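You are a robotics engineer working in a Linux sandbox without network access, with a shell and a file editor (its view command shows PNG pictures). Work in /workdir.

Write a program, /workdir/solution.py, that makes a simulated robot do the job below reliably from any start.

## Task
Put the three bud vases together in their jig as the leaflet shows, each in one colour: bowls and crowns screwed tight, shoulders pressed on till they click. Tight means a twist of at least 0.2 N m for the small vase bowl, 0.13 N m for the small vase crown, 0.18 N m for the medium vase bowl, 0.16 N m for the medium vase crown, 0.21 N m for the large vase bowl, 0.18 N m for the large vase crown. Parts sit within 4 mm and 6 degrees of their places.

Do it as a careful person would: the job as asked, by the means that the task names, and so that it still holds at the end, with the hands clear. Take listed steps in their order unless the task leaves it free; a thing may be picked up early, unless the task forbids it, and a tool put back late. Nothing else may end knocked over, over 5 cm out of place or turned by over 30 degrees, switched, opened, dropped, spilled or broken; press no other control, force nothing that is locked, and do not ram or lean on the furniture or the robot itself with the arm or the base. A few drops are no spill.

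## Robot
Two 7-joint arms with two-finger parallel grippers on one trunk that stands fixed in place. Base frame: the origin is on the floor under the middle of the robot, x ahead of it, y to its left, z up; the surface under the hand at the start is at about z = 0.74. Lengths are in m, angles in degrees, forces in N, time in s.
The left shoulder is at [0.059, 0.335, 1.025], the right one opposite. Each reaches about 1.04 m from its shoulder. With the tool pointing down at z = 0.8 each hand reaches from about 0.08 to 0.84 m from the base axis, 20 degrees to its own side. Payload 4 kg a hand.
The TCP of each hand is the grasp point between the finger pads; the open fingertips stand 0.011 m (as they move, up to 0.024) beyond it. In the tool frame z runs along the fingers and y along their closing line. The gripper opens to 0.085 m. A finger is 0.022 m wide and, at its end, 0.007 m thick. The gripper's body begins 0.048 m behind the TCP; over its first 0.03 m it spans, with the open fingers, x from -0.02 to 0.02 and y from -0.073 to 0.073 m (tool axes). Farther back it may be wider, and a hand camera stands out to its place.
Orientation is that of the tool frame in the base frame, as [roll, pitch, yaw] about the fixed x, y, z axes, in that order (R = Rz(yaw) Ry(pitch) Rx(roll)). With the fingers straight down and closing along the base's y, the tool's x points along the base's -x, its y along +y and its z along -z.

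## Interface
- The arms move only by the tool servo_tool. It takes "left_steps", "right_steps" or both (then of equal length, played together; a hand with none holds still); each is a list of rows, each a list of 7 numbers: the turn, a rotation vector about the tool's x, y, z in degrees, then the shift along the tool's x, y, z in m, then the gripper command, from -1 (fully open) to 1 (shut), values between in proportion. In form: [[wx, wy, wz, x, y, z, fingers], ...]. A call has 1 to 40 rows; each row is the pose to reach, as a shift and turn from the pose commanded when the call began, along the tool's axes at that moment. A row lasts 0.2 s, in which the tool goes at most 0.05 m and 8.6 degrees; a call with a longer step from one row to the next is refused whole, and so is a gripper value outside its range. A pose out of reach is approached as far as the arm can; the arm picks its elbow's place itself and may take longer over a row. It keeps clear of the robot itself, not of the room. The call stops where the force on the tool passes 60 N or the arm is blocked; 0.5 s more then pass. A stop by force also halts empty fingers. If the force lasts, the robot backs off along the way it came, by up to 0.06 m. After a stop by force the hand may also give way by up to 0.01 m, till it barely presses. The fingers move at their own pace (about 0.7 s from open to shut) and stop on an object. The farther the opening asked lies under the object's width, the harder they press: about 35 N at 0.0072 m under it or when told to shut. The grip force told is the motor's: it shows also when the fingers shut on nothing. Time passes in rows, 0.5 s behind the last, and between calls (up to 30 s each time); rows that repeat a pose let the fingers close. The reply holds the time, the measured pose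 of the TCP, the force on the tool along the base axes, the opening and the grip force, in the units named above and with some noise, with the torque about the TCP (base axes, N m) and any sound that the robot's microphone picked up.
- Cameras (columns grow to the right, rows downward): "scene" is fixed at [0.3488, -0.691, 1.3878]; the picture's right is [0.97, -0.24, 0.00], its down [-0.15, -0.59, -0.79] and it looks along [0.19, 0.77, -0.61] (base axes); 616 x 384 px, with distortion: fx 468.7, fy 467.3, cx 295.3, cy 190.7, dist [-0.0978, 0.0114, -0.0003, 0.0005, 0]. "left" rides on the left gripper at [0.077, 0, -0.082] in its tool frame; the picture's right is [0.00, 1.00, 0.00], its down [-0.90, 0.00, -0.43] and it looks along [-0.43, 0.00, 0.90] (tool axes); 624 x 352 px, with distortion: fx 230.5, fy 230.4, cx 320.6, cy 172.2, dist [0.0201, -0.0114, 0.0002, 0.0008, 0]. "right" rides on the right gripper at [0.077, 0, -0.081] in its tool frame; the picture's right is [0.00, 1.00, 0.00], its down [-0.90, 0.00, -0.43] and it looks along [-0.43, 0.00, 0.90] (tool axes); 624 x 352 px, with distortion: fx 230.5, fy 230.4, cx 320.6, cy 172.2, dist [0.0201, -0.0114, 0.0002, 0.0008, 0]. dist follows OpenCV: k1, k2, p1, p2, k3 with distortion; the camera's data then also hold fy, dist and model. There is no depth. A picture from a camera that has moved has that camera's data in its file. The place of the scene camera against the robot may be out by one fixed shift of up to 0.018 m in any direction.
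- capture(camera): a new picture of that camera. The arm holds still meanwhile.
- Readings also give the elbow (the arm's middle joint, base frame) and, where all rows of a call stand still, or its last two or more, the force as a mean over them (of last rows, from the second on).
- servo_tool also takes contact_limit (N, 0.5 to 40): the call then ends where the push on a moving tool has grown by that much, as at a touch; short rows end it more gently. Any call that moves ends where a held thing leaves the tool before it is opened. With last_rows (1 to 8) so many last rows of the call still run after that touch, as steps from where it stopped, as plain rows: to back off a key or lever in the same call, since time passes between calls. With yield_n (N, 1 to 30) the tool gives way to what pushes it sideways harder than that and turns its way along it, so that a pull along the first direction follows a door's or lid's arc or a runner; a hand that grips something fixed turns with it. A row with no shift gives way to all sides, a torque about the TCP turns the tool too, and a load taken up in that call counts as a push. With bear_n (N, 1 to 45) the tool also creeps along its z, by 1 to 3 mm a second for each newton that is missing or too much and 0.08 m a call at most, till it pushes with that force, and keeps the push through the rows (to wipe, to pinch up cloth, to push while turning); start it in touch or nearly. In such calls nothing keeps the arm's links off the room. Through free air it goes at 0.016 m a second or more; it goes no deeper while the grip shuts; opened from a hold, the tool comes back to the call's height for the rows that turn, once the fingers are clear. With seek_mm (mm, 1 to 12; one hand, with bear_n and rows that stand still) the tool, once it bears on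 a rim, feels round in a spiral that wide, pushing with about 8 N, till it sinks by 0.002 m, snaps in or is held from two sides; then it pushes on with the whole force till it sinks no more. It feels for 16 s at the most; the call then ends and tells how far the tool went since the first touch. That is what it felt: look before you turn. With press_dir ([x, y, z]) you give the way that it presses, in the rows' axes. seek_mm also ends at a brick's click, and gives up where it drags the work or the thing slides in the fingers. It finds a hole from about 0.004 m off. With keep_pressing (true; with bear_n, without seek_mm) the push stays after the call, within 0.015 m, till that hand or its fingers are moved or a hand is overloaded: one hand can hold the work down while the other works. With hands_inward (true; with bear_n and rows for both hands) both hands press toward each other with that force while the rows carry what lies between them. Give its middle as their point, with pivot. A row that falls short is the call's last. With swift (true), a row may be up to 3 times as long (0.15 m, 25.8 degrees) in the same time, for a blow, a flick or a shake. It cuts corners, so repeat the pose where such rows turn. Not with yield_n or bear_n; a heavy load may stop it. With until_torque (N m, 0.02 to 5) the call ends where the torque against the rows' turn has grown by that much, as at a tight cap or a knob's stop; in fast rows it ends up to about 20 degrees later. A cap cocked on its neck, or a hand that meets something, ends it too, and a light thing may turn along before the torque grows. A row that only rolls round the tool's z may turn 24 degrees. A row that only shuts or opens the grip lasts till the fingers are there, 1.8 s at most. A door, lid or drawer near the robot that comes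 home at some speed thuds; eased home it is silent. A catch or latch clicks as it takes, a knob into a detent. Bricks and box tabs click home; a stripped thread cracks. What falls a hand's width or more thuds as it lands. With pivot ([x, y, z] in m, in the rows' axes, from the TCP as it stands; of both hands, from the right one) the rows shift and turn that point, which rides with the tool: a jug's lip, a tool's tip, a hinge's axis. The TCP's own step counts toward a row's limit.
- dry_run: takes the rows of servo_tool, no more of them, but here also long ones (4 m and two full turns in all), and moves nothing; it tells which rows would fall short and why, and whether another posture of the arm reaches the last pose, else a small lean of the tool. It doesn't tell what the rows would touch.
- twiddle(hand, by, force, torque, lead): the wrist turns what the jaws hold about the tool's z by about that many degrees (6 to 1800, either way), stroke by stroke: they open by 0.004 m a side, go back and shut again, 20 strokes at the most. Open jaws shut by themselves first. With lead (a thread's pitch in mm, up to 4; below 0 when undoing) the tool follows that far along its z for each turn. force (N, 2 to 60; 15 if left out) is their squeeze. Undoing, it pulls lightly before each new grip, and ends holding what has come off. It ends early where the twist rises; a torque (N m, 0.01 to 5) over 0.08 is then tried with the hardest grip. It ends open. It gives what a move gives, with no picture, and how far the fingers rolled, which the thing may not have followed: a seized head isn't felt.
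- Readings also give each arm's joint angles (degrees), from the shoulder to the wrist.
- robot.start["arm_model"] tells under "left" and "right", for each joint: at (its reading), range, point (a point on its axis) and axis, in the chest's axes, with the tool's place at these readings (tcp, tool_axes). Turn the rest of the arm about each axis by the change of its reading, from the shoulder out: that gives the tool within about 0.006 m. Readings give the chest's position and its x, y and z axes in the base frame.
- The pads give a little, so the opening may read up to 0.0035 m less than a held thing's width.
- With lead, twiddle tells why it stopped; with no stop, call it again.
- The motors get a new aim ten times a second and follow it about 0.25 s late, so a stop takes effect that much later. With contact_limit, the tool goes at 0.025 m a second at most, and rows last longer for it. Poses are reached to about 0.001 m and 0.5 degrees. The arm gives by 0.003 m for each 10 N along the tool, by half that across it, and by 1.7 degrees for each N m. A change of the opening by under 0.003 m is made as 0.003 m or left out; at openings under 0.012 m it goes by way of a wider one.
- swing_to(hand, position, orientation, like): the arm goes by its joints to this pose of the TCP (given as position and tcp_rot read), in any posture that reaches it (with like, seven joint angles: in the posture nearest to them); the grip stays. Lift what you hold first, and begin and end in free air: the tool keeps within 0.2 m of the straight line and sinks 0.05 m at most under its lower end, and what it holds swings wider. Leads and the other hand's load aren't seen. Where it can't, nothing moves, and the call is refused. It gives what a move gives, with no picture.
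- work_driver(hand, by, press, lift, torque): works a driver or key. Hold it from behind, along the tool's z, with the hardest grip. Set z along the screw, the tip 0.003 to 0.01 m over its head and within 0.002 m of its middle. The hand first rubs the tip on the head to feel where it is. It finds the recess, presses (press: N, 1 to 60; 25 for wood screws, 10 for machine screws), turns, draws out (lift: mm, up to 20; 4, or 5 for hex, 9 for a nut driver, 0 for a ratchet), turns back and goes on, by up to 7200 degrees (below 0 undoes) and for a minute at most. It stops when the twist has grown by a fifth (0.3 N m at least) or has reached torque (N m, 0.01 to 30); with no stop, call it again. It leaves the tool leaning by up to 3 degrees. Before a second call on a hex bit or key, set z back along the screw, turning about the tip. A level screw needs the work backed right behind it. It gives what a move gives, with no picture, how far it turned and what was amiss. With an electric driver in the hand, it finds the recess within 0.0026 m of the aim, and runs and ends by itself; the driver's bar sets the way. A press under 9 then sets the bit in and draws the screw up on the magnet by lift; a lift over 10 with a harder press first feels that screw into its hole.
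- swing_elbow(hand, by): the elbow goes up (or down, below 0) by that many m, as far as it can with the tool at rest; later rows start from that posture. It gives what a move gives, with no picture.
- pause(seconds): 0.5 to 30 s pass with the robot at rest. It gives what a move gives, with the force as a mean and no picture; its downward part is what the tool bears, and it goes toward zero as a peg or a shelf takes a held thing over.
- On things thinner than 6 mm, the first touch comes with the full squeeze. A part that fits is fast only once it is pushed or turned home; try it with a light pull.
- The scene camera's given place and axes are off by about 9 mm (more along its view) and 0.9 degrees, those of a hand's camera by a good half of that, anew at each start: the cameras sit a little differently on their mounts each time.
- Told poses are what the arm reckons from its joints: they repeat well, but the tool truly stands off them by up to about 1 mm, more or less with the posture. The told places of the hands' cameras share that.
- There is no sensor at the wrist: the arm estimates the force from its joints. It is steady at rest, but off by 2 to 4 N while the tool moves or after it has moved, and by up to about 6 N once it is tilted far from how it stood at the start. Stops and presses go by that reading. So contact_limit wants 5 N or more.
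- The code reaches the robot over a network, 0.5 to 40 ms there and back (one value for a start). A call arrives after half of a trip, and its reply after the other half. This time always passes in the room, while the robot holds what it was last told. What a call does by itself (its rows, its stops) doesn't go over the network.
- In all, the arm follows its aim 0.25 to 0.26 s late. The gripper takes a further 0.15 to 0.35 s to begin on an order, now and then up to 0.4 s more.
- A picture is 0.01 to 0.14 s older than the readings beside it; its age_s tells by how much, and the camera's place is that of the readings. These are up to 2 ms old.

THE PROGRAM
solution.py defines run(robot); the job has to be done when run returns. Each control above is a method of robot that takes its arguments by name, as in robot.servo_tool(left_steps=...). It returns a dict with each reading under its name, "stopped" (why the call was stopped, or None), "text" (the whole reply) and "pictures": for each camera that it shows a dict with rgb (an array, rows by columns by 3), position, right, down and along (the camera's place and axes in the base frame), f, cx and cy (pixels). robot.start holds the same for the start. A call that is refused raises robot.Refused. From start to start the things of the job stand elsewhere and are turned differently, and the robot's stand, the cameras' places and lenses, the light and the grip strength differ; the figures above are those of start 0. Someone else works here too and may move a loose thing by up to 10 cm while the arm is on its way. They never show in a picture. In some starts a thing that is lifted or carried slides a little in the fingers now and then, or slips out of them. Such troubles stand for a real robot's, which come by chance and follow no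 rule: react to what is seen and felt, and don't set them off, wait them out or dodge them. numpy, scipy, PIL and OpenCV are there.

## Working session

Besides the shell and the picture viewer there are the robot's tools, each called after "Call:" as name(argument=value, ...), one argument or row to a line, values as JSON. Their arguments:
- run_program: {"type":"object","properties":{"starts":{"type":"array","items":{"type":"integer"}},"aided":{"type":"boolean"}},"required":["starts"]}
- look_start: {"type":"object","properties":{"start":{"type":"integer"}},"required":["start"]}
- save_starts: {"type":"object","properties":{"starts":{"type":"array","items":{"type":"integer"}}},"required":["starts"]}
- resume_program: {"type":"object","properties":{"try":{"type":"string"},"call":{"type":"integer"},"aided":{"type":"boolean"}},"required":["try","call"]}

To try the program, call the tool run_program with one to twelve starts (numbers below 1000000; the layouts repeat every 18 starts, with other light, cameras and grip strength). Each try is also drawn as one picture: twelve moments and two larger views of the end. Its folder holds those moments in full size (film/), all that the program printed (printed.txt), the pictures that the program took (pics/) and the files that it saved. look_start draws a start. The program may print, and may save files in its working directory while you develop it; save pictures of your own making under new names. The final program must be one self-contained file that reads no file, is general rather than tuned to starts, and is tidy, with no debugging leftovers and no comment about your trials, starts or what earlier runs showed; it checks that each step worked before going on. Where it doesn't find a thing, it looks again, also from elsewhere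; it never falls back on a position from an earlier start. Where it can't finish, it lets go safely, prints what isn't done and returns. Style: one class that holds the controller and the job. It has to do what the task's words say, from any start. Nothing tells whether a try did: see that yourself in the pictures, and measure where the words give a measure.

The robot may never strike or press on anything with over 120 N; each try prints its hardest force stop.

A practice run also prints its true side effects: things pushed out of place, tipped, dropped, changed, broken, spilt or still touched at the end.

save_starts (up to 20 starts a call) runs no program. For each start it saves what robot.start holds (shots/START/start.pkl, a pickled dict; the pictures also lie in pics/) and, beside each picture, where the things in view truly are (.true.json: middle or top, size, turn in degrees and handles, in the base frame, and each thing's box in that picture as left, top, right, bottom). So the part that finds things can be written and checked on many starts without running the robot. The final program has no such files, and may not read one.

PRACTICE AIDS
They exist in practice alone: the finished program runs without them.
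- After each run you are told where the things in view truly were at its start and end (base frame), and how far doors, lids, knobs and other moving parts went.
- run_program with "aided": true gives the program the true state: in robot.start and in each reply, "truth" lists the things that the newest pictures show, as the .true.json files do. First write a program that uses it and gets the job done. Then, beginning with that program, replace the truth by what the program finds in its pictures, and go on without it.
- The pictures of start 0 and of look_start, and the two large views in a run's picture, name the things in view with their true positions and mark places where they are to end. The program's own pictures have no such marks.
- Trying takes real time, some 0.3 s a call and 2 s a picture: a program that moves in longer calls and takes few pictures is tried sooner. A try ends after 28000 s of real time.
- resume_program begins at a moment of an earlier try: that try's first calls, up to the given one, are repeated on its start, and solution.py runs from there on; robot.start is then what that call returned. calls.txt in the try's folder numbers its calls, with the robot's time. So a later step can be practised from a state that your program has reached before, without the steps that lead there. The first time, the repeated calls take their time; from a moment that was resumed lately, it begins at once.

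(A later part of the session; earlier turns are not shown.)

```bash
cd /workdir; cat src/a_head.py src/b_move.py
```

```text
"""Puts three brass bud vases together in their wooden jig, in the order of the leaflet.

The hand cameras are calibrated on the jig's coloured dots.  The parts are found by fitting their
outlines and colour bands to pictures.  A part that is out of easy reach or does not stand upright is
first set down afresh; then it is taken from straight above, joined, and checked.
"""
import re
from collections import Counter
from contextlib import suppress
from functools import lru_cache
from itertools import islice, product
from types import SimpleNamespace

import cv2
import numpy as np
from scipy import ndimage
from scipy.optimize import least_squares
from scipy.spatial.transform import Rotation

MM = 0.001
TABLE = 0.74
SIDE = {"left": 1, "right": -1}
OTHER = {"left": "right", "right": "left"}
SIZES = ("small", "medium", "large")                      # red, green, blue
KINDS = ("foot", "stem", "bowl", "shoulder", "crown")     # the leaflet's order

# The jig, in its own frame: y runs from the blue pocket to the red one.
JIG_HALF = np.array([0.05, 0.15])
JIG_TOP, POCKET_FLOOR, POCKET_PITCH, DOT_RADIUS = 0.016, 0.010, 0.1, 0.012

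# Outlines as (height, radius) in mm, and the corners between which the colour band lies.
OUTLINES = {
    "foot": (
        [(11.2, 18.8), (14.9, 17.1), (19.5, 14.8), (23.2, 10.3), (29, 7.7), (29, 2.5), (54.8, 2.5)],
        [(11.6, 22), (13.9, 21.2), (20.7, 17), (26.9, 10.9), (32.5, 7.6), (32.5, 3), (60.9, 3)],
        [(11.8, 25), (13.7, 23.7), (19.8, 21.6), (28.2, 12.1), (35.7, 8.7), (35.7, 4), (67.6, 3.9)]),
    "stem": (
        [(0, 7), (3.3, 5.5), (7.5, 9.7), (9.6, 9.8), (11.8, 9.7), (15.9, 5.5), (19.2, 7)],
        [(0, 7.6), (3.9, 6), (8.8, 9.9), (11.4, 9.9), (14, 9.9), (18.9, 6), (22.8, 7.6)],
        [(0, 8.4), (4.5, 7.2), (10.2, 10.7), (13, 10.1), (15.8, 10.7), (21.5, 7.2), (26, 8.4)]),
    "bowl": (
        [(0, 7.8), (3, 8.7), (10.9, 14.4), (19.7, 20), (26.4, 22.1), (29.4, 21.9), (29.4, 20), (33.9, 18.4)],
        [(0, 9.8), (2.5, 10.2), (11.2, 17.2), (22.1, 23.1), (30.6, 26.1), (33.8, 26), (33.8, 24), (38.3, 22.6)],
        [(0, 11.1), (2.4, 12), (13.1, 19.2), (24.9, 25.6), (33.8, 29), (38.3, 30.1), (38.3, 28), (42.8, 26.6)]),
    "shoulder": (
        [(0, 21.8), (5.1, 21.5), (12.8, 20.3), (20.7, 14.9), (26.7, 9.3), (33, 8), (33, 5.9), (38.9, 5.6)],
        [(0, 25.8), (6.9, 25.1), (14.6, 23.9), (22.2, 18.5), (30.6, 11), (38, 9.7), (38, 7.1), (43.9, 7)],
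        [(0, 29.5), (7.6, 28.9), (17.9, 26.4), (25.3, 21.2), (34.5, 12.3), (42.3, 11.4), (42.3, 8), (48.3, 8.5)]),
    "crown": (
        [(0, 7.9), (2, 9.1), (2.2, 9.3), (5.2, 9.9), (9.5, 6.6), (17.2, 9.7), (23, 13.5), (26.8, 18.3)],
        [(0, 9.1), (1.3, 9.6), (4.9, 10.8), (5.4, 10.4), (10, 7.8), (19.1, 11.8), (25.5, 16), (30, 21.7)],
        [(0, 9.4), (1.2, 9.9), (4.8, 11.3), (5.7, 11.6), (10.6, 8.7), (21.2, 13.5), (29, 18.6), (33.6, 24.8)]),
}
BANDS = {"foot": (1, 2), "stem": (2, 4), "bowl": (3, 4), "shoulder": (1, 2), "crown": (1, 2)}
HEX_FLATS = (0.043, 0.050, 0.057)

# In mm for each size: where the next part sits, and where the fingers may take hold (the first is to join it).
STEPS = {"foot": (29.7, 32.6, 35.7), "stem": (19.4, 23.2, 26.3), "bowl": (29.4, 33.7, 38.3),
         "shoulder": (33.3, 38.4, 42.6)}
GRIPS = {"foot": ((46, 51, 56), (6, 6, 6)), "stem": ((9.6, 11.4, 13),), "bowl": ((27.5, 32, 36),),
         "shoulder": ((6.5, 7, 7.5), (9, 10, 11)), "crown": ((26, 29, 32.5), (4, 4, 4))}
GRIP_DEPTH = {"foot": 10, "stem": 6, "bowl": 9, "shoulder": 4, "crown": 9}      # mm from there to the fingertips

# In mm: how far above its seat a part rests before it is driven home, and by how much more at the most.
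TRAVEL = {"foot": (0, 0, 0), "stem": (0, 0, 0), "bowl": (2.4, 2.8, 3.9), "shoulder": (1.3, 1.3, 1.5),
          "crown": (1.6, 1.6, 2.8)}
SLACK = {"foot": 1.5, "stem": 8, "bowl": 1.5, "shoulder": 1.5, "crown": 1.5}
TIGHT = {"bowl": (0.2, 0.18, 0.21), "crown": (0.13, 0.16, 0.18)}                # N m
THREAD = {"bowl": 1080, "crown": 720}                                           # degrees from its start to tight
LEADS = (0.8, 1.0, 1.25)                                                        # mm a turn
START_TURN = 100                  # degrees by which a thread is started before the first new grip

WRIST = 0.3095                    # from the TCP back to the wrist's middle
EYE = np.array([0.077, 0, -0.082])
FITTINGS = (([0.03, -0.018, -0.112], [0.102, 0.018, -0.07]), ([0.03, -0.047, -0.165], [0.078, 0.047, -0.122]),
            ([-0.06, -0.018, -0.12], [-0.035, 0.018, -0.078]))      # the camera and the housings on the wrist
OPEN = 0.085
PITCHES = (-35, 60)               # how far the tool may lean over the table
ASIDE = np.array([-0.065, 0, 0])  # from here, in the tool's frame, the camera sees a seat past the held part
CELL, MAP_CORNER, MAP_SHAPE = 0.004, np.array([0, -0.9]), (300, 450)            # the map of the bench
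LEAFLET_TOP, LEAFLET_SLOPE = 0.29, 2.0                                          # the most that it is high and steep
FAINT, VIVID = 0.13, 0.9          # the range of colour strength that marks a part
ATTEMPTS = 16                     # for each part


def frame(position=(0, 0, 0), turn=(0, 0, 0)):
    """A 4 x 4 pose from a position and a rotation vector in degrees."""
    pose = np.eye(4)
    pose[:3, :3] = cv2.Rodrigues(np.radians(np.array(turn, float)))[0]
    pose[:3, 3] = position
    return pose


def turn_of(pose):
    """A pose's rotation vector in degrees."""
    return Rotation.from_matrix(pose[:3, :3]).as_rotvec(degrees=True)


def apply(pose, points):
    return np.asarray(points) @ pose[:3, :3].T + pose[:3, 3]


def shifted(pose, shift):
    return frame(shift) @ pose


def tilt_of(pose):
    """How far a part's axis is from upright, in degrees."""
    return np.degrees(np.arccos(np.clip(pose[2, 2], -1, 1)))


def wrap(angle):
    return (angle + 180) % 360 - 180


def heading(vector):
    return np.degrees(np.arctan2(vector[1], vector[0]))


def tool_pose(position, yaw, pitch=0):
    """The tool with its closing line level.  Its camera lies toward yaw; a pitch above 0 raises the camera."""
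    return frame(position, [0, 0, yaw]) @ frame(turn=[180, 0, 0]) @ frame(turn=[0, pitch, 0])


def yaw_of(tool):
    return heading(tool[:3, 1]) + 90


def pitch_of(tool):
    return np.degrees(np.arctan2(tool[2, 0], -tool[2, 2]))


def tip_reach(width):
    """How far the fingertips stand beyond the TCP at this opening."""
    return -0.029 + 0.053 * np.sqrt(1 - ((width / 2 - 0.005) / 0.057) ** 2)


def gripper_boxes(width):
    """The fingers and their links as (low corner, high corner) in the tool's frame."""
    tip, half = tip_reach(width), width / 2
    boxes = [([-0.011, half, tip - 0.038], [0.011, half + 0.008, tip]),
             ([-0.012, half + 0.005, tip - 0.040], [0.012, half + 0.015, tip - 0.006]),
             ([-0.016, half - 0.002, tip - 0.060], [0.016, half + 0.032, tip - 0.036]),
             ([-0.020, 0, -0.078], [0.020, 0.073, -0.048])]
    boxes = np.array(boxes)
    return np.concatenate([boxes, boxes * [1, -1, 1]])


@lru_cache(maxsize=None)
def gripper_points(width):
    """Points all over the gripper, its camera and the wrist, in the tool's frame."""
    wrist = [circle(12) * 0.045 - [0, 0, back] for back in np.linspace(0.078, WRIST, 8)]
    return np.concatenate([box_points(box, 0.016) for box in gripper_boxes(width)] + wrist
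                          + [box_points(box, 0.025) for box in FITTINGS])


def box_points(box, step):
    """A lattice of points that fills a box."""
    ticks = [np.linspace(a, b, int(np.ceil(abs(b - a) / step)) + 1) for a, b in zip(*box)]
    return np.stack(np.meshgrid(*ticks), -1).reshape(-1, 3)


def cells(points):
    """The map's rows and columns under these points."""
    return tuple(np.clip(np.int32((points[..., i] - MAP_CORNER[i]) / CELL + 0.5), 0, MAP_SHAPE[i] - 1) for i in (0, 1))


def middle(part, pose):
    return apply(pose, [0, 0, part.height / 2])


def circle(count):
    angle = np.linspace(0, 2 * np.pi, count, endpoint=False)
    return np.c_[np.cos(angle), np.sin(angle), np.zeros(count)]


def disc(radius):
    return cv2.getStructuringElement(cv2.MORPH_ELLIPSE, (2 * radius + 1, 2 * radius + 1))


def sample(image, pixels):
    pixels = np.asarray(pixels, np.float32)
    return cv2.remap(image, pixels[..., 0], pixels[..., 1], cv2.INTER_LINEAR, borderMode=cv2.BORDER_CONSTANT)




class VaseAssembler:
    """The robot's controller and the job.  A step that does not work raises RuntimeError."""

    def __init__(self, robot):
        self.robot = robot
        self.troubles = (RuntimeError, ValueError, robot.Refused)
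        self.reading = robot.start
        self.arm = {hand: {key: np.array(value) for key, value in robot.start["arm_model"][hand].items()}
                    for hand in SIDE}
        self.chest = frame(robot.start["chest position"])
        self.shoulder = {hand: apply(self.chest, self.arm[hand]["point"][1]) for hand in SIDE}
        self.opening = {hand: OPEN for hand in SIDE}
        self.mount = {hand: np.eye(4) for hand in SIDE}     # correction of the camera's told pose
        self.jig = {}                                       # the jig's pose as each hand measures it
        self.parts = [self.make_part(kind, size) for kind in KINDS for size in range(3)]
        self.play = np.zeros((3, 3))                        # how far each vase stands off its pocket's middle
        self.abandoned = []                                 # the parts that were given up
        self.bench = np.zeros(MAP_SHAPE)                    # the views' votes for bare table
        self.ground = np.zeros(MAP_SHAPE, bool)             # the table's top, with what lies on it
        self.backdrop = np.zeros(MAP_SHAPE)                 # the heights of the leaflet and the wall behind it
        self.wall = self.shoulder["left"][1] + 0.145        # how far to the left there is room for certain
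        self.busy = None                                    # the hand that is away from its rest
        self.load = None                                    # the part in that hand
        self.trail = None                                   # where a missing part was last

    # ------------------------------------------------------------------ the arms

    def tool(self, hand):
        pose = frame(self.reading[hand + "_position"])
        pose[:3, :3] = Rotation.from_euler("xyz", self.reading[hand + "_tcp_rot"], degrees=True).as_matrix()
        return pose

    def width(self, hand):
        return self.reading[hand + "_gripper_width"]

    def angles(self, hand):
        return np.array(self.reading[hand + "_joint angles"])

    def near(self, hand, pose, distance, angle):
        miss = np.linalg.inv(pose) @ self.tool(hand)
        return np.linalg.norm(miss[:3, 3]) < distance and np.linalg.norm(turn_of(miss)) < angle

    def bearing(self, hand, point):
        """The direction from the shoulder to a point: at this yaw the wrist is in the middle of its range."""
        return heading(point - self.shoulder[hand])

    def stretch(self, hand, pose):
        """The distance from the shoulder to the wrist at this pose of the tool."""
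        return np.linalg.norm(apply(pose, [0, 0, -WRIST]) - self.shoulder[hand])

    def within_reach(self, hand, pose, limit=0.69):
        """This pose, drawn level toward the shoulder as far as needed."""
        inward = (self.shoulder[hand] - apply(pose, [0, 0, -WRIST])) * [1, 1, 0]
        while self.stretch(hand, pose) > limit:
            pose = shifted(pose, inward * 0.01)
        return pose

    def rest_pose(self, hand):
        beside = self.jig[hand][1, 3] + 0.36 * SIDE[hand]
        place = [0.42, min(beside, self.wall - 0.16)] if hand == "left" else [0.31, min(beside, -0.48)]
        return tool_pose([*place, TABLE + 0.3], 0)

    def linkage(self, hand, angles):
        """The tool's pose at these joint angles, with a point on each joint's axis and the axes' directions."""
        arm, link, points, axes = self.arm[hand], self.chest, [], []
        for point, axis, angle in zip(arm["point"], arm["axis"], angles - arm["at"]):
            points.append(apply(link, point))
            axes.append(link[:3, :3] @ axis)
            joint = frame(turn=axis * angle)
            joint[:3, 3] = point - joint[:3, :3] @ point
            link = link @ joint
        tool = frame(arm["tcp"])
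        tool[:3, :3] = arm["tool_axes"].T
        return link @ tool, np.array(points), np.array(axes)

    def follow(self, hand, way, angles, spare):
        """The joint angles after a way; None if the arm would meet a stop, the wall or the resting arm on it.

        A plan asks for spare room, so that the move is still possible when it comes to it.
        """
        (low, high), resting, least = self.arm[hand]["range"].T, self.rest_pose(OTHER[hand])[:2, 3], None
        for pose in [*way, way[-1]]:
            tool, points, axes = self.linkage(hand, angles)
            limbs = np.array([points[3], points[5], tool[:3, 3], apply(tool, EYE)])
            joints = np.r_[np.minimum(angles - low, high - angles) - 4, 75 - abs(angles[4])] - 6 * spare
            gaps = np.r_[self.wall - limbs[:, 1] - [0.118, 0.085, 0.055, 0.065], limbs[0, 2] - TABLE - 0.29,
                         np.linalg.norm(limbs[:, :2] - resting, axis=1) - [0.19, 0.19, 0.21, 0.17]] - 0.01 * spare
            room = np.r_[np.radians(joints), gaps]
            least = np.minimum(room, 0) - 0.005 if least is None else least
            jacobian = np.r_[np.cross(axes, tool[:3, 3] - points).T, axes.T]
            miss = np.r_[pose[:3, 3] - tool[:3, 3], np.radians(turn_of(pose @ np.linalg.inv(tool)))]
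            step = np.degrees(jacobian.T @ np.linalg.solve(jacobian @ jacobian.T + 1e-5 * np.eye(6), miss))
            if (room < least).any() or abs(step).max() > 32 - 6 * spare:
                return None
            angles = angles + step
        return angles

    def between(self, hand, poses, step=0.04):
        """The way along these poses in small steps, without its first pose; the wrist keeps off its stop."""
        marks = [np.r_[pose[:3, 3], wrap(yaw_of(pose) - self.bearing(hand, pose[:3, 3])), pitch_of(pose)]
                 for pose in poses]
        way = []
        for a, b in zip(marks, marks[1:]):
            yaws = [c[3] + self.bearing(hand, c[:3]) for c in np.linspace(a, b, 7)]
            turn = np.hypot(6 * abs(wrap(np.diff(yaws))).max(), b[4] - a[4])
            count = int(np.ceil(max(np.linalg.norm(b[:3] - a[:3]) / step, turn / 7) - 0.01))
            way += [tool_pose(c[:3], c[3] + self.bearing(hand, c[:3]), c[4]) for c in np.linspace(a, b, count + 1)[1:]]
        return way or poses[-1:]

    def servo(self, hand, poses, **options):
        """One call of the arm; returns why it stopped early, or None."""
        back, fingers = np.linalg.inv(self.tool(hand)), 1 - 2 * self.opening[hand] / OPEN
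        rows = [[*map(float, turn_of(back @ pose)), *map(float, (back @ pose)[:3, 3]), float(fingers)] for pose in poses]
        self.reading = self.robot.servo_tool(**{hand + "_steps": rows}, **options)
        if self.load and ("left the tool" in self.reading["text"] or self.width(hand) < self.load.width / 2):
            part, self.load = self.load, None
            part.pose = frame([*self.tool(hand)[:2, 3], TABLE])
            raise self.lose(part, "slipped out of the fingers")
        return self.reading["stopped"]

    def move(self, hand, *poses, step=0.04):
        """Move through free air by way of these poses, and come to rest."""
        way = self.between(hand, [self.tool(hand), *poses], step) + [poses[-1]] * 2
        for first in range(0, len(way), 40):
            rows = way[first:first + 40]
            stopped = self.servo(hand, rows)
            if not stopped and not self.near(hand, rows[-1], 0.003, 2):
                stopped = self.servo(hand, rows[-1:] * 2)
            if stopped or not self.near(hand, rows[-1], 0.006, 4):
                raise RuntimeError(stopped or "the arm fell short")

    def settle(self, hand, pose):
        """Go to a pose close by, and trim away what the joints' friction leaves."""
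        self.move(hand, pose, step=0.02)
        for _ in range(3):
            if not self.near(hand, pose, 0.0004, 0.4):
                self.servo(hand, [pose] * 2)

    def lower(self, hand, pose, limit, step):
        """Go slowly toward a pose; returns whether the tool touched something on the way."""
        way = self.between(hand, [self.tool(hand), pose], step) + [pose]
        return any(self.servo(hand, way[first:first + 40], contact_limit=limit) for first in range(0, len(way), 40))

    def grip(self, hand, opening):
        self.opening[hand] = min(opening, OPEN)
        self.servo(hand, [self.tool(hand)] * 3)

    def unwind(self, hand):
        """Turn the wrist to the middle of its range."""
        roll = SIDE[hand] * self.angles(hand)[6]
        self.servo(hand, [self.tool(hand) @ frame(turn=[0, 0, -angle]) for angle in np.linspace(0, roll, 13)[1:]])

    def swing(self, hand, pose):
        """Go to an upright pose by the joints, and end with the elbow over the line from shoulder to wrist."""
        bearing = self.bearing(hand, pose[:3, 3])
        like = [-SIDE[hand] * bearing, 20, 0, 88, 0, 72, -SIDE[hand] * wrap(yaw_of(pose) - bearing)]
        orientation = Rotation.from_matrix(pose[:3, :3]).as_euler("xyz", degrees=True)
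        self.reading = self.robot.swing_to(hand=hand, position=pose[:3, 3].tolist(), orientation=orientation.tolist(),
                                           like=[float(angle) for angle in like])

    def square_up(self, hand):
        """With the tool upright in free air, bring a strayed elbow back; where it cannot, the posture stays."""
        tool = self.tool(hand)
        turn = wrap(yaw_of(tool) - self.bearing(hand, tool[:3, 3]))
        if abs(pitch_of(tool)) < 3 and abs(SIDE[hand] * self.angles(hand)[2] - 0.25 * turn) > 20:
            with suppress(self.robot.Refused):
                self.swing(hand, tool)

    # ------------------------------------------------------------------ ways over the bench

    def known(self, *but):
        """The parts whose places are known and that are not in the hand."""
        return [part for part in self.parts if part.pose is not None and part not in (self.load, *but)]

    def relief(self, margin, floor=0.0, skip=()):
        """A map of how high things stand on the bench, each grown by a margin."""
        heights = np.full(MAP_SHAPE, TABLE + floor)
        things = [apply(part.pose, part.skin) for part in self.known(*skip)]
        things += [apply(self.seat(part), part.skin) for part in self.missing() if self.trail is not None]
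        things += [apply(self.jig["left"], box_points(box, 1))
                   for box in ([[*-JIG_HALF, 0], [*JIG_HALF, JIG_TOP]], [[-0.012, -0.172, 0], [0.012, 0.172, 0.004]])]
        for points in sorted(things, key=lambda points: points[:, 2].max()):
            hull = cv2.convexHull(np.stack(cells(points)[::-1], 1))
            top = max(points[:, 2].max() + margin, TABLE + floor)
            cv2.fillConvexPoly(heights, hull, top)
            cv2.polylines(heights, [hull], True, top, max(2 * round(margin / CELL), 1))
        return heights

    def walled(self, relief, spare):
        """A relief with the leaflet and the wall on it, grown by so many cells."""
        return np.maximum(TABLE + cv2.dilate(self.backdrop, disc(spare)), relief)

    @staticmethod
    def rise(relief, points):
        """How far these points have to be raised to clear a relief."""
        return (relief[cells(points)] - points[..., 2]).max(-1)

    def raised(self, way, relief, points):
        """A way lifted, in one arch, until these points of the tool clear a relief."""
        heights = np.array([pose[2, 3] for pose in way])
        needed = heights + self.rise(relief, np.array([apply(pose, points) for pose in way]))
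        needed = np.maximum(heights, np.r_[needed[0], ndimage.maximum_filter1d(needed, 3)[1:-1], needed[-1]])
        needed = np.minimum(np.maximum.accumulate(needed), np.maximum.accumulate(needed[::-1])[::-1])
        return [shifted(pose, [0, 0, lift]) for pose, lift in zip(way, needed - heights)]

    def route(self, hand, start, angles, goal, width, load=None, spare=0):
        """A way to a pose, or to just above it, clear of all things, and the joint angles at its end; or None.

        A load is given as the part and its pose in the tool's frame; it is carried low.
        """
        points = gripper_points(round(width, 3))
        if load:
            points = np.r_[points, apply(load[1], load[0].skin[::5])]
            relief = self.relief(0.016, 0.075 if self.missing() else 0.02, load[:1])
        else:
            relief = self.relief(0.024, 0.085)
        halfway = self.between(hand, [start, goal])
        halfway, across = halfway[(len(halfway) - 1) // 2], np.cross(goal[:3, 3] - start[:3, 3], [0, 0, 1])
        detours = [shifted(halfway, bend * across) for bend in (0, -0.2, 0.2, -0.4, 0.4)]
        detours += [tool_pose(end[:3, 3] - [back, 0, 0], yaw, pitch_of(end)) for end in (start, goal)
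                    for back in (0.05, 0.14) for yaw in (yaw_of(end), self.bearing(hand, end[:3, 3]))]
        ways = [[start] + self.between(hand, [start, detour, goal], 0.02 if load else 0.03) for detour in detours]
        for margin in (4, 0):
            walled = self.walled(relief, margin + spare)
            raised = [self.raised(way, walled, points) for way in ways]
            for way in sorted(raised, key=lambda way: sum(pose[2, 3] - TABLE for pose in way)
                              * (1 if way is raised[0] else 1.15)):
                end = self.follow(hand, self.between(hand, [start, *way]), angles, spare)
                if end is not None:
                    return way, end
        return None

    def travel(self, hand, goal):
        """Go to a pose, or to just above it, with the other hand at rest; returns whether there was a way."""
        if self.busy == OTHER[hand]:
            self.park()
        self.busy = hand
        route = self.route(hand, self.tool(hand), self.angles(hand), goal, max(self.width(hand), self.opening[hand]),
                           self.load and (self.load, self.load.held))
        if route:
            self.move(hand, *route[0], step=0.025 if self.load else 0.04)
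        return bool(route)

    def park(self):
        """Take the busy hand to its rest; out of an awkward posture, it draws back, rises and swings there."""
        hand = self.busy
        if hand:
            rest = self.rest_pose(hand)
            if not self.travel(hand, rest):
                tool = self.tool(hand)
                above = self.within_reach(hand, shifted(tool, [0, 0, max(rest[2, 3] - tool[2, 3], 0)]))
                self.servo(hand, self.between(hand, [tool, shifted(tool, [0, 0, 0.08]), above])[:40])
                self.swing(hand, rest)
            self.square_up(hand)
            self.busy = None
```

```bash
cd /workdir; cat src/f_plan.py src/g_handle.py src/h_join.py src/i_job.py
```

```text
    # ------------------------------------------------------------------ planning

    def vase(self, part):
        """The parts that belong beneath this one, from the foot up."""
        return self.parts[part.size:3 * KINDS.index(part.kind):3]

    def seat(self, part, hand="left"):
        """The pose at which a part belongs."""
        height = sum(STEPS[below.kind][part.size] for below in self.vase(part)) * MM
        return shifted(self.jig[hand] @ frame(self.dot(part.size) + [0, 0, height], [0, 0, 30]), self.play[part.size])

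    def on_seat(self, part):
        return (part.pose is not None and part is not self.load and tilt_of(part.pose) < 1
                and abs(part.pose[:3, 3] - self.seat(part)[:3, 3]).max() < 0.004)

    def seated_tool(self, hand, part, held, yaw):
        """The tool's pose, at about this yaw, that brings a held part onto its seat."""
        seat, grip = self.seat(part, hand), np.linalg.inv(held)
        turn = wrap(yaw - yaw_of(seat @ grip))
        return seat @ frame(turn=[0, 0, 60 * round(turn / 60) if part.kind == "foot" else turn]) @ grip

    @staticmethod
    def lowest(pose, points):
        return apply(pose, points)[:, 2].min()

    def hold(self, part, yaw, pitch, turn, snug):
        """A grip on a part from this side, with which it can be set down after pitching by turn; or None.

        A snug grip, for a part that is hemmed in, is shallow and opens the fingers less.
        """
        pads = [(GRIP_DEPTH[part.kind], 0), *product((8, 5, 3), (0, 4, -4, 7, -7))]
        for heights, (depth, across) in product(GRIPS[part.kind], pads[-5:] if snug else pads):
            height = heights[part.size] * MM
            tool = tool_pose(apply(part.pose, [0, 0, height]), yaw, pitch)
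            breadth = 2 * abs(apply(np.linalg.inv(tool) @ part.pose, part.skin)[:, 1])
            width = round(breadth[abs(part.skin[:, 2] - height) < 0.003].max(), 3)
            tool = tool @ frame([across * MM, 0, depth * MM - tip_reach(width)])
            held, turned = np.linalg.inv(tool) @ part.pose, tool @ frame(turn=[0, turn, 0])
            skin, boxes = apply(held, part.skin), np.sort(gripper_boxes(width + 0.002), 1)
            bottom = self.lowest(tool, gripper_points(width))
            if (bottom > TABLE + 0.002 and self.lowest(turned, gripper_points(width)) > self.lowest(turned, skin) - 0.003
                    and not ((skin > boxes[:, :1]) & (skin < boxes[:, 1:])).all(2).any()):
                passed = breadth[apply(part.pose, part.skin)[:, 2] > bottom].max()
                opening = round(np.clip(passed + (0.01 if snug else 0.016), 0.03, OPEN), 3)
                return SimpleNamespace(tool=tool, held=held, yaw=None, width=width, opening=opening)
        return None

    def grasps(self, part, options):
        """The grasps that the arms can make, best first, from options of (cost, hand, yaw, pitch, turn)."""
        skip = [part] + (self.vase(part) if self.on_seat(part) else [])
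        tiers = [(cost, self.walled(self.relief(margin, skip=skip), spare), cost > 3)
                 for cost, margin, spare in ((0, 0.02, 5), (0.8, 0.012, 4), (2.5, 0.004, 2), (3.5, 0.002, 1))]
        queue, holds, seen = [], {}, set()
        for index, (cost, hand, yaw, pitch, _) in enumerate(options):
            stretch = self.stretch(hand, tool_pose(middle(part, part.pose) + [0, 0, 0.09], yaw, pitch))
            if stretch < 0.735:
                cost += abs(wrap(yaw - self.bearing(hand, part.pose[:3, 3]))) / 150 + max(stretch - 0.67, 0) * 40
                cost += 0.3 * (hand != self.busy) + sum(0.4 * (abs(wrap(yaw - old)) < 25) for old in part.tried)
                queue += [(cost + extra, index, relief, snug) for extra, relief, snug in tiers]
        for _, index, relief, snug in sorted(queue, key=lambda entry: entry[0]):
            _, hand, yaw, pitch, turn = options[index]
            if (index, snug) not in holds:
                holds[index, snug] = self.hold(part, yaw, pitch, turn, snug)
            plan = holds[index, snug]
            if plan and index not in seen and self.rise(relief, apply(plan.tool, gripper_points(plan.opening))) <= 0:
                seen.add(index)
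                plan.hand, plan.pitch = hand, pitch + turn
                plan.angles = self.rehearse(hand, self.tool(hand), self.angles(hand), [plan.tool], plan.opening)
                if plan.angles is not None:
                    yield plan

    def rehearse(self, hand, start, angles, goals, width, load=None):
        """The joint angles after a route to the first goal and straight moves through them all, or None."""
        route = self.route(hand, start, angles, goals[0], width, load, 1)
        return route and self.follow(hand, self.between(hand, [route[0][-1], *goals]), route[1], 1)

    def joiners(self, part):
        """The hands that reach a part's seat well."""
        above = tool_pose(self.seat(part)[:3, 3] + [0, 0, 0.09], 0)
        stretches = {hand: self.stretch(hand, above) for hand in SIDE}
        return [hand for hand in SIDE if stretches[hand] <= max(0.7, min(stretches.values()))]

    def headroom(self, part):
        """How far what a part goes onto stands up above its seat."""
        below = self.vase(part)
        tops = [self.seat(other)[2, 3] + other.height for other in below] + [TABLE + JIG_TOP]
        return max(tops) - self.seat(part)[2, 3]

    def plan_joining(self, part):
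        """A way to take an upright part from straight above and bring it to its seat, or None."""
        if tilt_of(part.pose) > 1:
            return None
        options = [(0, hand, yaw + self.bearing(hand, part.pose[:3, 3]), 0, 0) for hand in self.joiners(part)
                   for yaw in range(-30 if self.on_seat(part) else -140, 141, 10)]
        reliefs = [self.walled(self.relief(margin, skip=[part, *self.vase(part)]), 4) for margin in (0.012, 0.004)]
        twist = START_TURN * (part.kind in TIGHT)
        for plan in islice(self.grasps(part, options), 12):
            if self.on_seat(part):
                return plan
            for relief, plan.yaw in product(reliefs, sorted(range(-90, 91, 15), key=abs)):
                goal = self.seated_tool(plan.hand, part, plan.held, plan.yaw)
                above = shifted(goal, [0, 0, self.headroom(part) + 0.016])
                goals = [above @ frame(ASIDE), above, goal, goal @ frame(turn=[0, 0, twist])]
                if (abs(wrap(yaw_of(goal) - self.bearing(plan.hand, goal[:3, 3])) - twist) < 150
                        and self.rise(relief, apply(goal, gripper_points(plan.opening))) <= 0
                        and self.rehearse(plan.hand, plan.tool, plan.angles, goals, plan.width,
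                                          (part, plan.held)) is not None):
                    return plan
        return None

    def spots(self, part, hands, avoid=None):
        """Free places on the table for a part, first those close by where one of these hands takes it with ease."""
        free = cv2.erode(np.uint8(self.ground), disc(15)) & (self.walled(self.relief(0, skip=[part]), 8) <= TABLE)
        centre = self.jig["left"][:3, 3]
        spots = centre + box_points([[-0.2, -0.46, 0], [0.36, 0.46, 0]], 0.02)
        room = ndimage.distance_transform_edt(free)[cells(spots)] * CELL - part.radius

        def distance(point):
            return np.linalg.norm((spots - point)[:, :2], axis=1)

        awkward = np.min([np.maximum(abs(distance(self.shoulder[hand]) - 0.5) - 0.12, 0)
                          + np.maximum(0.3 - distance(self.rest_pose(OTHER[hand])[:3, 3]), 0) for hand in hands], 0)
        awkward += np.maximum(spots[:, 1] + 0.25 - self.wall, 0)
        awkward += 0 if avoid is None else np.maximum(0.18 - distance(avoid), 0)
        cost = distance(part.pose[:3, 3]) + 20 * awkward + 8 * np.maximum(0.05 - room, 0)
        return [spots[i] for i in np.argsort(cost) if room[i] > 0.015 and awkward[i] < 0.03]

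    def plan_putting(self, part, plan, spots):
        """Add to a plan the tool's pose that sets the held part down at one of these spots; returns whether it can."""
        hand, relief = plan.hand, self.walled(self.relief(0.012, skip=[part]), 5)
        skin, points = apply(plan.held, part.skin), gripper_points(plan.opening)

        def goals(spot):
            for yaw in sorted(range(-120, 121, 20), key=abs):
                goal = tool_pose([0, 0, 0], yaw + self.bearing(hand, spot), plan.pitch)
                bottom = min(self.lowest(goal, skin), self.lowest(goal, gripper_points(plan.width)) - 0.002)
                goal = shifted(goal, spot - [*middle(part, goal @ plan.held)[:2], bottom])
                if (0.38 < self.stretch(hand, shifted(goal, [0, 0, 0.09])) < 0.69
                        and self.rise(relief, apply(goal, points)) <= 0):
                    yield goal

        resting, failed = self.rest_pose(OTHER[hand])[:3, 3], []
        for spot in spots:
            if np.linalg.norm((spot - resting)[:2]) > 0.24 and all(np.linalg.norm(spot - old) > 0.06 for old in failed):
                for plan.goal in islice(goals(spot), 3):
                    if self.rehearse(hand, plan.tool, plan.angles, [plan.goal], plan.width, (part, plan.held)) is not None:
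                        return True
                    failed.append(spot)
                if len(failed) > 14:
                    break
        return False

    def plan_moving(self, part, hands, avoid=None):
        """A way to set a part down, as upright as can be, where one of these hands takes it with ease; or None."""
        tilt, lean, options = tilt_of(part.pose), heading(part.pose[:3, 2]), []
        for hand in SIDE:
            around = self.bearing(hand, part.pose[:3, 3]) + np.arange(-140, 141, 10)
            sides = [(lean, 1), (lean + 180, -1)] if 1 < tilt < 179 else product(around, (1, -1) if tilt > 90 else (0,))
            for (yaw, sign), pitch in product(sides, range(PITCHES[0], PITCHES[1] + 1, 5)):
                room = abs(PITCHES[sign > 0] - pitch)
                for turn in {min(tilt, room), min(max(tilt - 15, 0), room), 0} if sign else (0,):
                    left = tilt - turn
                    cost = min((left / 12) ** 2, 9) + max(left - 90, 0) / 3 + (abs(pitch) + abs(pitch + sign * turn)) / 25
                    options.append((cost, hand, yaw, pitch, sign * turn))
        spots = self.spots(part, hands, avoid)
        return next((plan for plan in islice(self.grasps(part, options), 40) if self.plan_putting(part, plan, spots)), None)

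    # ------------------------------------------------------------------ taking and setting down

    def confirm(self, part, view):
        """Measure a part's place from close by; returns how far that is from where it was thought to be."""
        if self.on_seat(part):
            return np.zeros(3)
        before, (pose, likeness) = middle(part, part.pose), self.refit(part, part.pose, [view])
        if likeness is None and not self.opening[view.hand]:
            return np.zeros(3)
        if (likeness or 0) < 0.5:
            raise self.lose(part, "is not where it was")
        part.pose = pose
        return middle(part, pose) - before

    def pick(self, part, plan):
        """Take a part as planned; returns False if it has moved so far that a new plan is due."""
        hand, tool = plan.hand, plan.tool
        self.opening[hand] = plan.opening
        part.tried.append(yaw_of(tool))
        if not self.travel(hand, tool):
            raise RuntimeError(f"there is no way to the {part.name}")
        shift = self.confirm(part, self.look(hand))
        if np.linalg.norm(shift) > 0.005:
            return False
        tool = shifted(tool, shift)
        self.move(hand, shifted(tool, [0, 0, self.tool(hand)[2, 3] - tool[2, 3]]))
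        if self.lower(hand, tool, 9, 0.005):
            raise self.lose(part, "is not where it was, or something is in the way")
        shift = self.confirm(part, self.look(hand))
        if np.linalg.norm(shift) > 0.005:
            return False
        self.settle(hand, shifted(tool, shift))
        self.grip(hand, 0)
        if not -0.006 < self.width(hand) - plan.width < 0.004 or self.width(hand) < plan.width / 2:
            self.grip(hand, plan.opening)
            raise self.lose(part, "is not between the fingers")
        self.confirm(part, self.look(hand))
        part.held, part.width, self.load = np.linalg.inv(self.tool(hand)) @ part.pose, plan.width, part
        return True

    def release(self, hand):
        part, self.load = self.load, None
        part.pose = self.tool(hand) @ part.held
        self.grip(hand, max(part.width + 0.016, 0.03))

    def put(self, part, plan):
        """Set the held part down on the table."""
        if not self.travel(plan.hand, plan.goal):
            raise RuntimeError(f"there is no way to set the {part.name} down")
        self.lower(plan.hand, shifted(plan.goal, [0, 0, -0.003]), 6, 0.002)
        self.release(plan.hand)
        part.pose = self.at_rest(part, part.pose)
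        if tilt_of(part.pose) > 1:
            self.grip(plan.hand, OPEN)
            self.lose(part)

    def let_go(self):
        """After a setback: set down what is held, or open the empty fingers a little."""
        hand, part = self.busy, self.load
        if part:
            tool = self.tool(hand)
            part.pose, part.turned = tool @ part.held, 0
            plan = SimpleNamespace(hand=hand, tool=tool, angles=self.angles(hand), pitch=pitch_of(tool), held=part.held,
                                   width=part.width, opening=round(min(part.width + 0.016, OPEN), 3))
            if self.plan_putting(part, plan, self.spots(part, [hand])):
                self.put(part, plan)
            else:
                self.lower(hand, shifted(tool, [0, 0, TABLE - self.lowest(part.pose, part.skin) - 0.003]), 6, 0.002)
                self.release(hand)
                self.lose(part)
        elif hand and not self.opening[hand]:
            self.grip(hand, self.width(hand) + 0.012)

    # ------------------------------------------------------------------ joining

    def measure(self, hand, vase, views):
        """Measure how a vase stands in its pocket; returns the likeness."""
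        placed = [(part, self.seat(part, hand)) for part in vase]
        motion, likeness = self.fit(placed, views, [3, 3, 0, 0, 0, 0], self.known(*vase))
        if (likeness or 0) > 0.45:
            self.play[vase[0].size] += motion[:3, 3]
            for part in vase:
                part.pose = self.seat(part, hand)
        return likeness or 0

    def gap(self, hand, part):
        """How far, in mm, the held part is above where it comes to rest on its seat."""
        return (self.tool(hand) @ part.held - self.seat(part, hand))[2, 3] / MM - TRAVEL[part.kind][part.size]

    def offer(self, part, plan):
        """Bring the held part over its seat and lower it until it rests there.

        Feeling round for the seat may rock a tall vase, so there a fresh grip is tried first.
        """
        hand, vase, headroom = plan.hand, self.vase(part), self.headroom(part)

        def over(height):
            return shifted(self.seated_tool(hand, part, part.held, plan.yaw), [0, 0, height])

        if not self.travel(hand, over(headroom + 0.016) @ frame(ASIDE)):
            raise RuntimeError(f"there is no way to the seat of the {part.name}")
        views = [self.look(hand)] if vase else []
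        self.move(hand, over(headroom + 0.016), step=0.02)
        if vase and self.measure(hand, vase, views + [self.look(hand)]) <= 0.45:
            self.let_go()
            self.review()
            raise RuntimeError(f"the {SIZES[part.size]} vase does not look as it should")
        self.settle(hand, over(headroom + 0.004))
        self.lower(hand, over(-0.005), 6, 0.002)
        gap, part.offers = self.gap(hand, part), part.offers + 1
        if gap > SLACK[part.kind] and (len(vase) < 2 or part.offers % 2 == 0):
            self.servo(hand, [self.tool(hand)] * 4, bear_n=10, seek_mm=3)
            gap = self.gap(hand, part) + 1      # the pads give by a millimetre under this push
        if not -4.5 < gap < SLACK[part.kind] or np.linalg.norm((self.tool(hand) - over(0))[:2, 3]) > 0.0045:
            raise RuntimeError(f"the {part.name} does not go into its place")

    def press(self, hand, part):
        """Push on a shoulder's neck with the shut fingers until it clicks."""
        touch = tool_pose(apply(part.pose, [0, 0, part.height + tip_reach(0)]), yaw_of(self.tool(hand)))
        self.settle(hand, shifted(touch, [0, 0, 0.008]))
        self.grip(hand, 0)
        met = self.lower(hand, shifted(touch, [0, 0, -0.008]), 6, 0.002)
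        for force in (28, 36, 44):
            if met and not part.clicked:
                self.servo(hand, [self.tool(hand)] * 8, bear_n=force)
                part.clicked = bool(re.search("heard: .*(snap|click)", self.reading["text"]))
        self.move(hand, shifted(touch, [0, 0, 0.02]), step=0.01)
        if not part.clicked:
            raise self.lose(part, "does not click")

    def twiddle(self, hand, part, by):
        """Turn a part on its thread, stroke by stroke; returns the reply's text."""
        self.reading = self.robot.twiddle(hand=hand, by=by, lead=LEADS[part.size] * (1 if by > 0 else -1),
                                          **({"torque": TIGHT[part.kind][part.size] + 0.17} if by > 0 else {"force": 40}))
        rolled = re.search(r"fingers rolled: (-?[\d.]+)", self.reading["text"])
        part.turned += np.copysign(float(rolled.group(1)), by) if rolled else 0
        return self.reading["text"]

    def screw(self, hand, part):
        """Start the held part on its thread, and turn it until it is tight after the thread's whole length."""
        start = self.tool(hand)
        self.servo(hand, [start @ frame(turn=[0, 0, turn]) for turn in np.linspace(0, START_TURN, 14)], bear_n=5)
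        part.pose, part.turned, self.load = self.seat(part, hand), part.turned + START_TURN, None
        self.opening[hand] = min(part.width + 0.016, OPEN)
        for _ in range(4):
            text = self.twiddle(hand, part, THREAD[part.kind] + 180)
            if "hold nothing" in text:
                raise self.lose(part, "has left the fingers")
            if re.search("twist at the wrist rose|turns too hard", text):
                if part.turned > 0.7 * THREAD[part.kind]:
                    return self.grip(hand, self.opening[hand])
                break
        self.twiddle(hand, part, -THREAD[part.kind] - 360)
        self.grip(hand, 0)
        self.load = part
        raise RuntimeError(f"the {part.name} does not run on its thread")

    def join(self, part, plan):
        """Join the held part to its vase, and lift the hand off it."""
        hand = plan.hand
        if plan.yaw is not None:
            self.offer(part, plan)
        if part.kind in TIGHT:
            self.screw(hand, part)
        else:
            self.release(hand)
        part.pose = self.seat(part, hand)
        if part.kind == "shoulder":
            self.press(hand, part)
        part.joined = True
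        print(f"joined the {part.name}")
        if self.travel(hand, self.tool(hand)):
            self.square_up(hand)

    # ------------------------------------------------------------------ the job

    def rearrange(self, part):
        """Set a part down afresh so that it can be joined; where it is hemmed in, take a neighbour away."""
        plan = self.plan_moving(part, self.joiners(part))
        if not plan and self.busy:
            self.park()
            plan = self.plan_moving(part, self.joiners(part))
        place = middle(part, part.pose)
        crowd = sorted(self.known(part), key=lambda other: np.linalg.norm(middle(other, other.pose) - place))
        for other in crowd:
            if not plan and not self.on_seat(other) and np.linalg.norm(middle(other, other.pose) - place) < 0.14:
                part, plan = other, self.plan_moving(other, self.joiners(other), place)
        if not plan:
            self.recognise(self.inspect(place, 0.12))
            raise RuntimeError(f"the {part.name} cannot be taken")
        if self.pick(part, plan):
            self.put(part, plan)

    def advance(self, part):
        """Take the next step toward joining a part."""
        if tilt_of(part.pose) > 1:
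            rough, part.pose = part.pose, None
            self.recognise(self.inspect(middle(part, rough), 0.1))
            part.pose = rough if part.pose is None else part.pose
        plan = self.plan_joining(part)
        if not plan:
            self.rearrange(part)
        elif self.pick(part, plan):
            self.join(part, plan)

    def assemble(self):
        """Join the parts in the leaflet's order; a vase whose next part cannot be joined is left as it is."""
        attempts = Counter()
        while due := [part for part in self.parts if not (part.joined or part in self.abandoned)]:
            part = due[0]
            attempts[part.name] += 1
            try:
                self.let_go()
                self.search()
                if part.pose is None:
                    attempts[part.name] += ATTEMPTS // 3
                    raise RuntimeError(f"the {part.name} is not found")
                if all(below.joined for below in self.vase(part)):
                    self.advance(part)
                if part.joined and len(due) == 1:
                    self.review()
            except self.troubles as trouble:
                print(f"setback: {trouble}")
            if attempts[part.name] >= ATTEMPTS and not part.joined:
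                print(f"gave up on the {part.name}")
                self.abandoned += [other for other in due if other.size == part.size]

    def run(self):
        try:
            self.survey()
            self.assemble()
        except self.troubles as trouble:
            print(f"stopped: {trouble}")
        undone = [part.name for part in self.parts if not part.joined]
        for step in (self.let_go, self.park) if undone else ():
            with suppress(*self.troubles):
                step()
        print("not joined: " + ", ".join(undone) if undone else "all three vases are put together")


def run(robot):
    VaseAssembler(robot).run()
```

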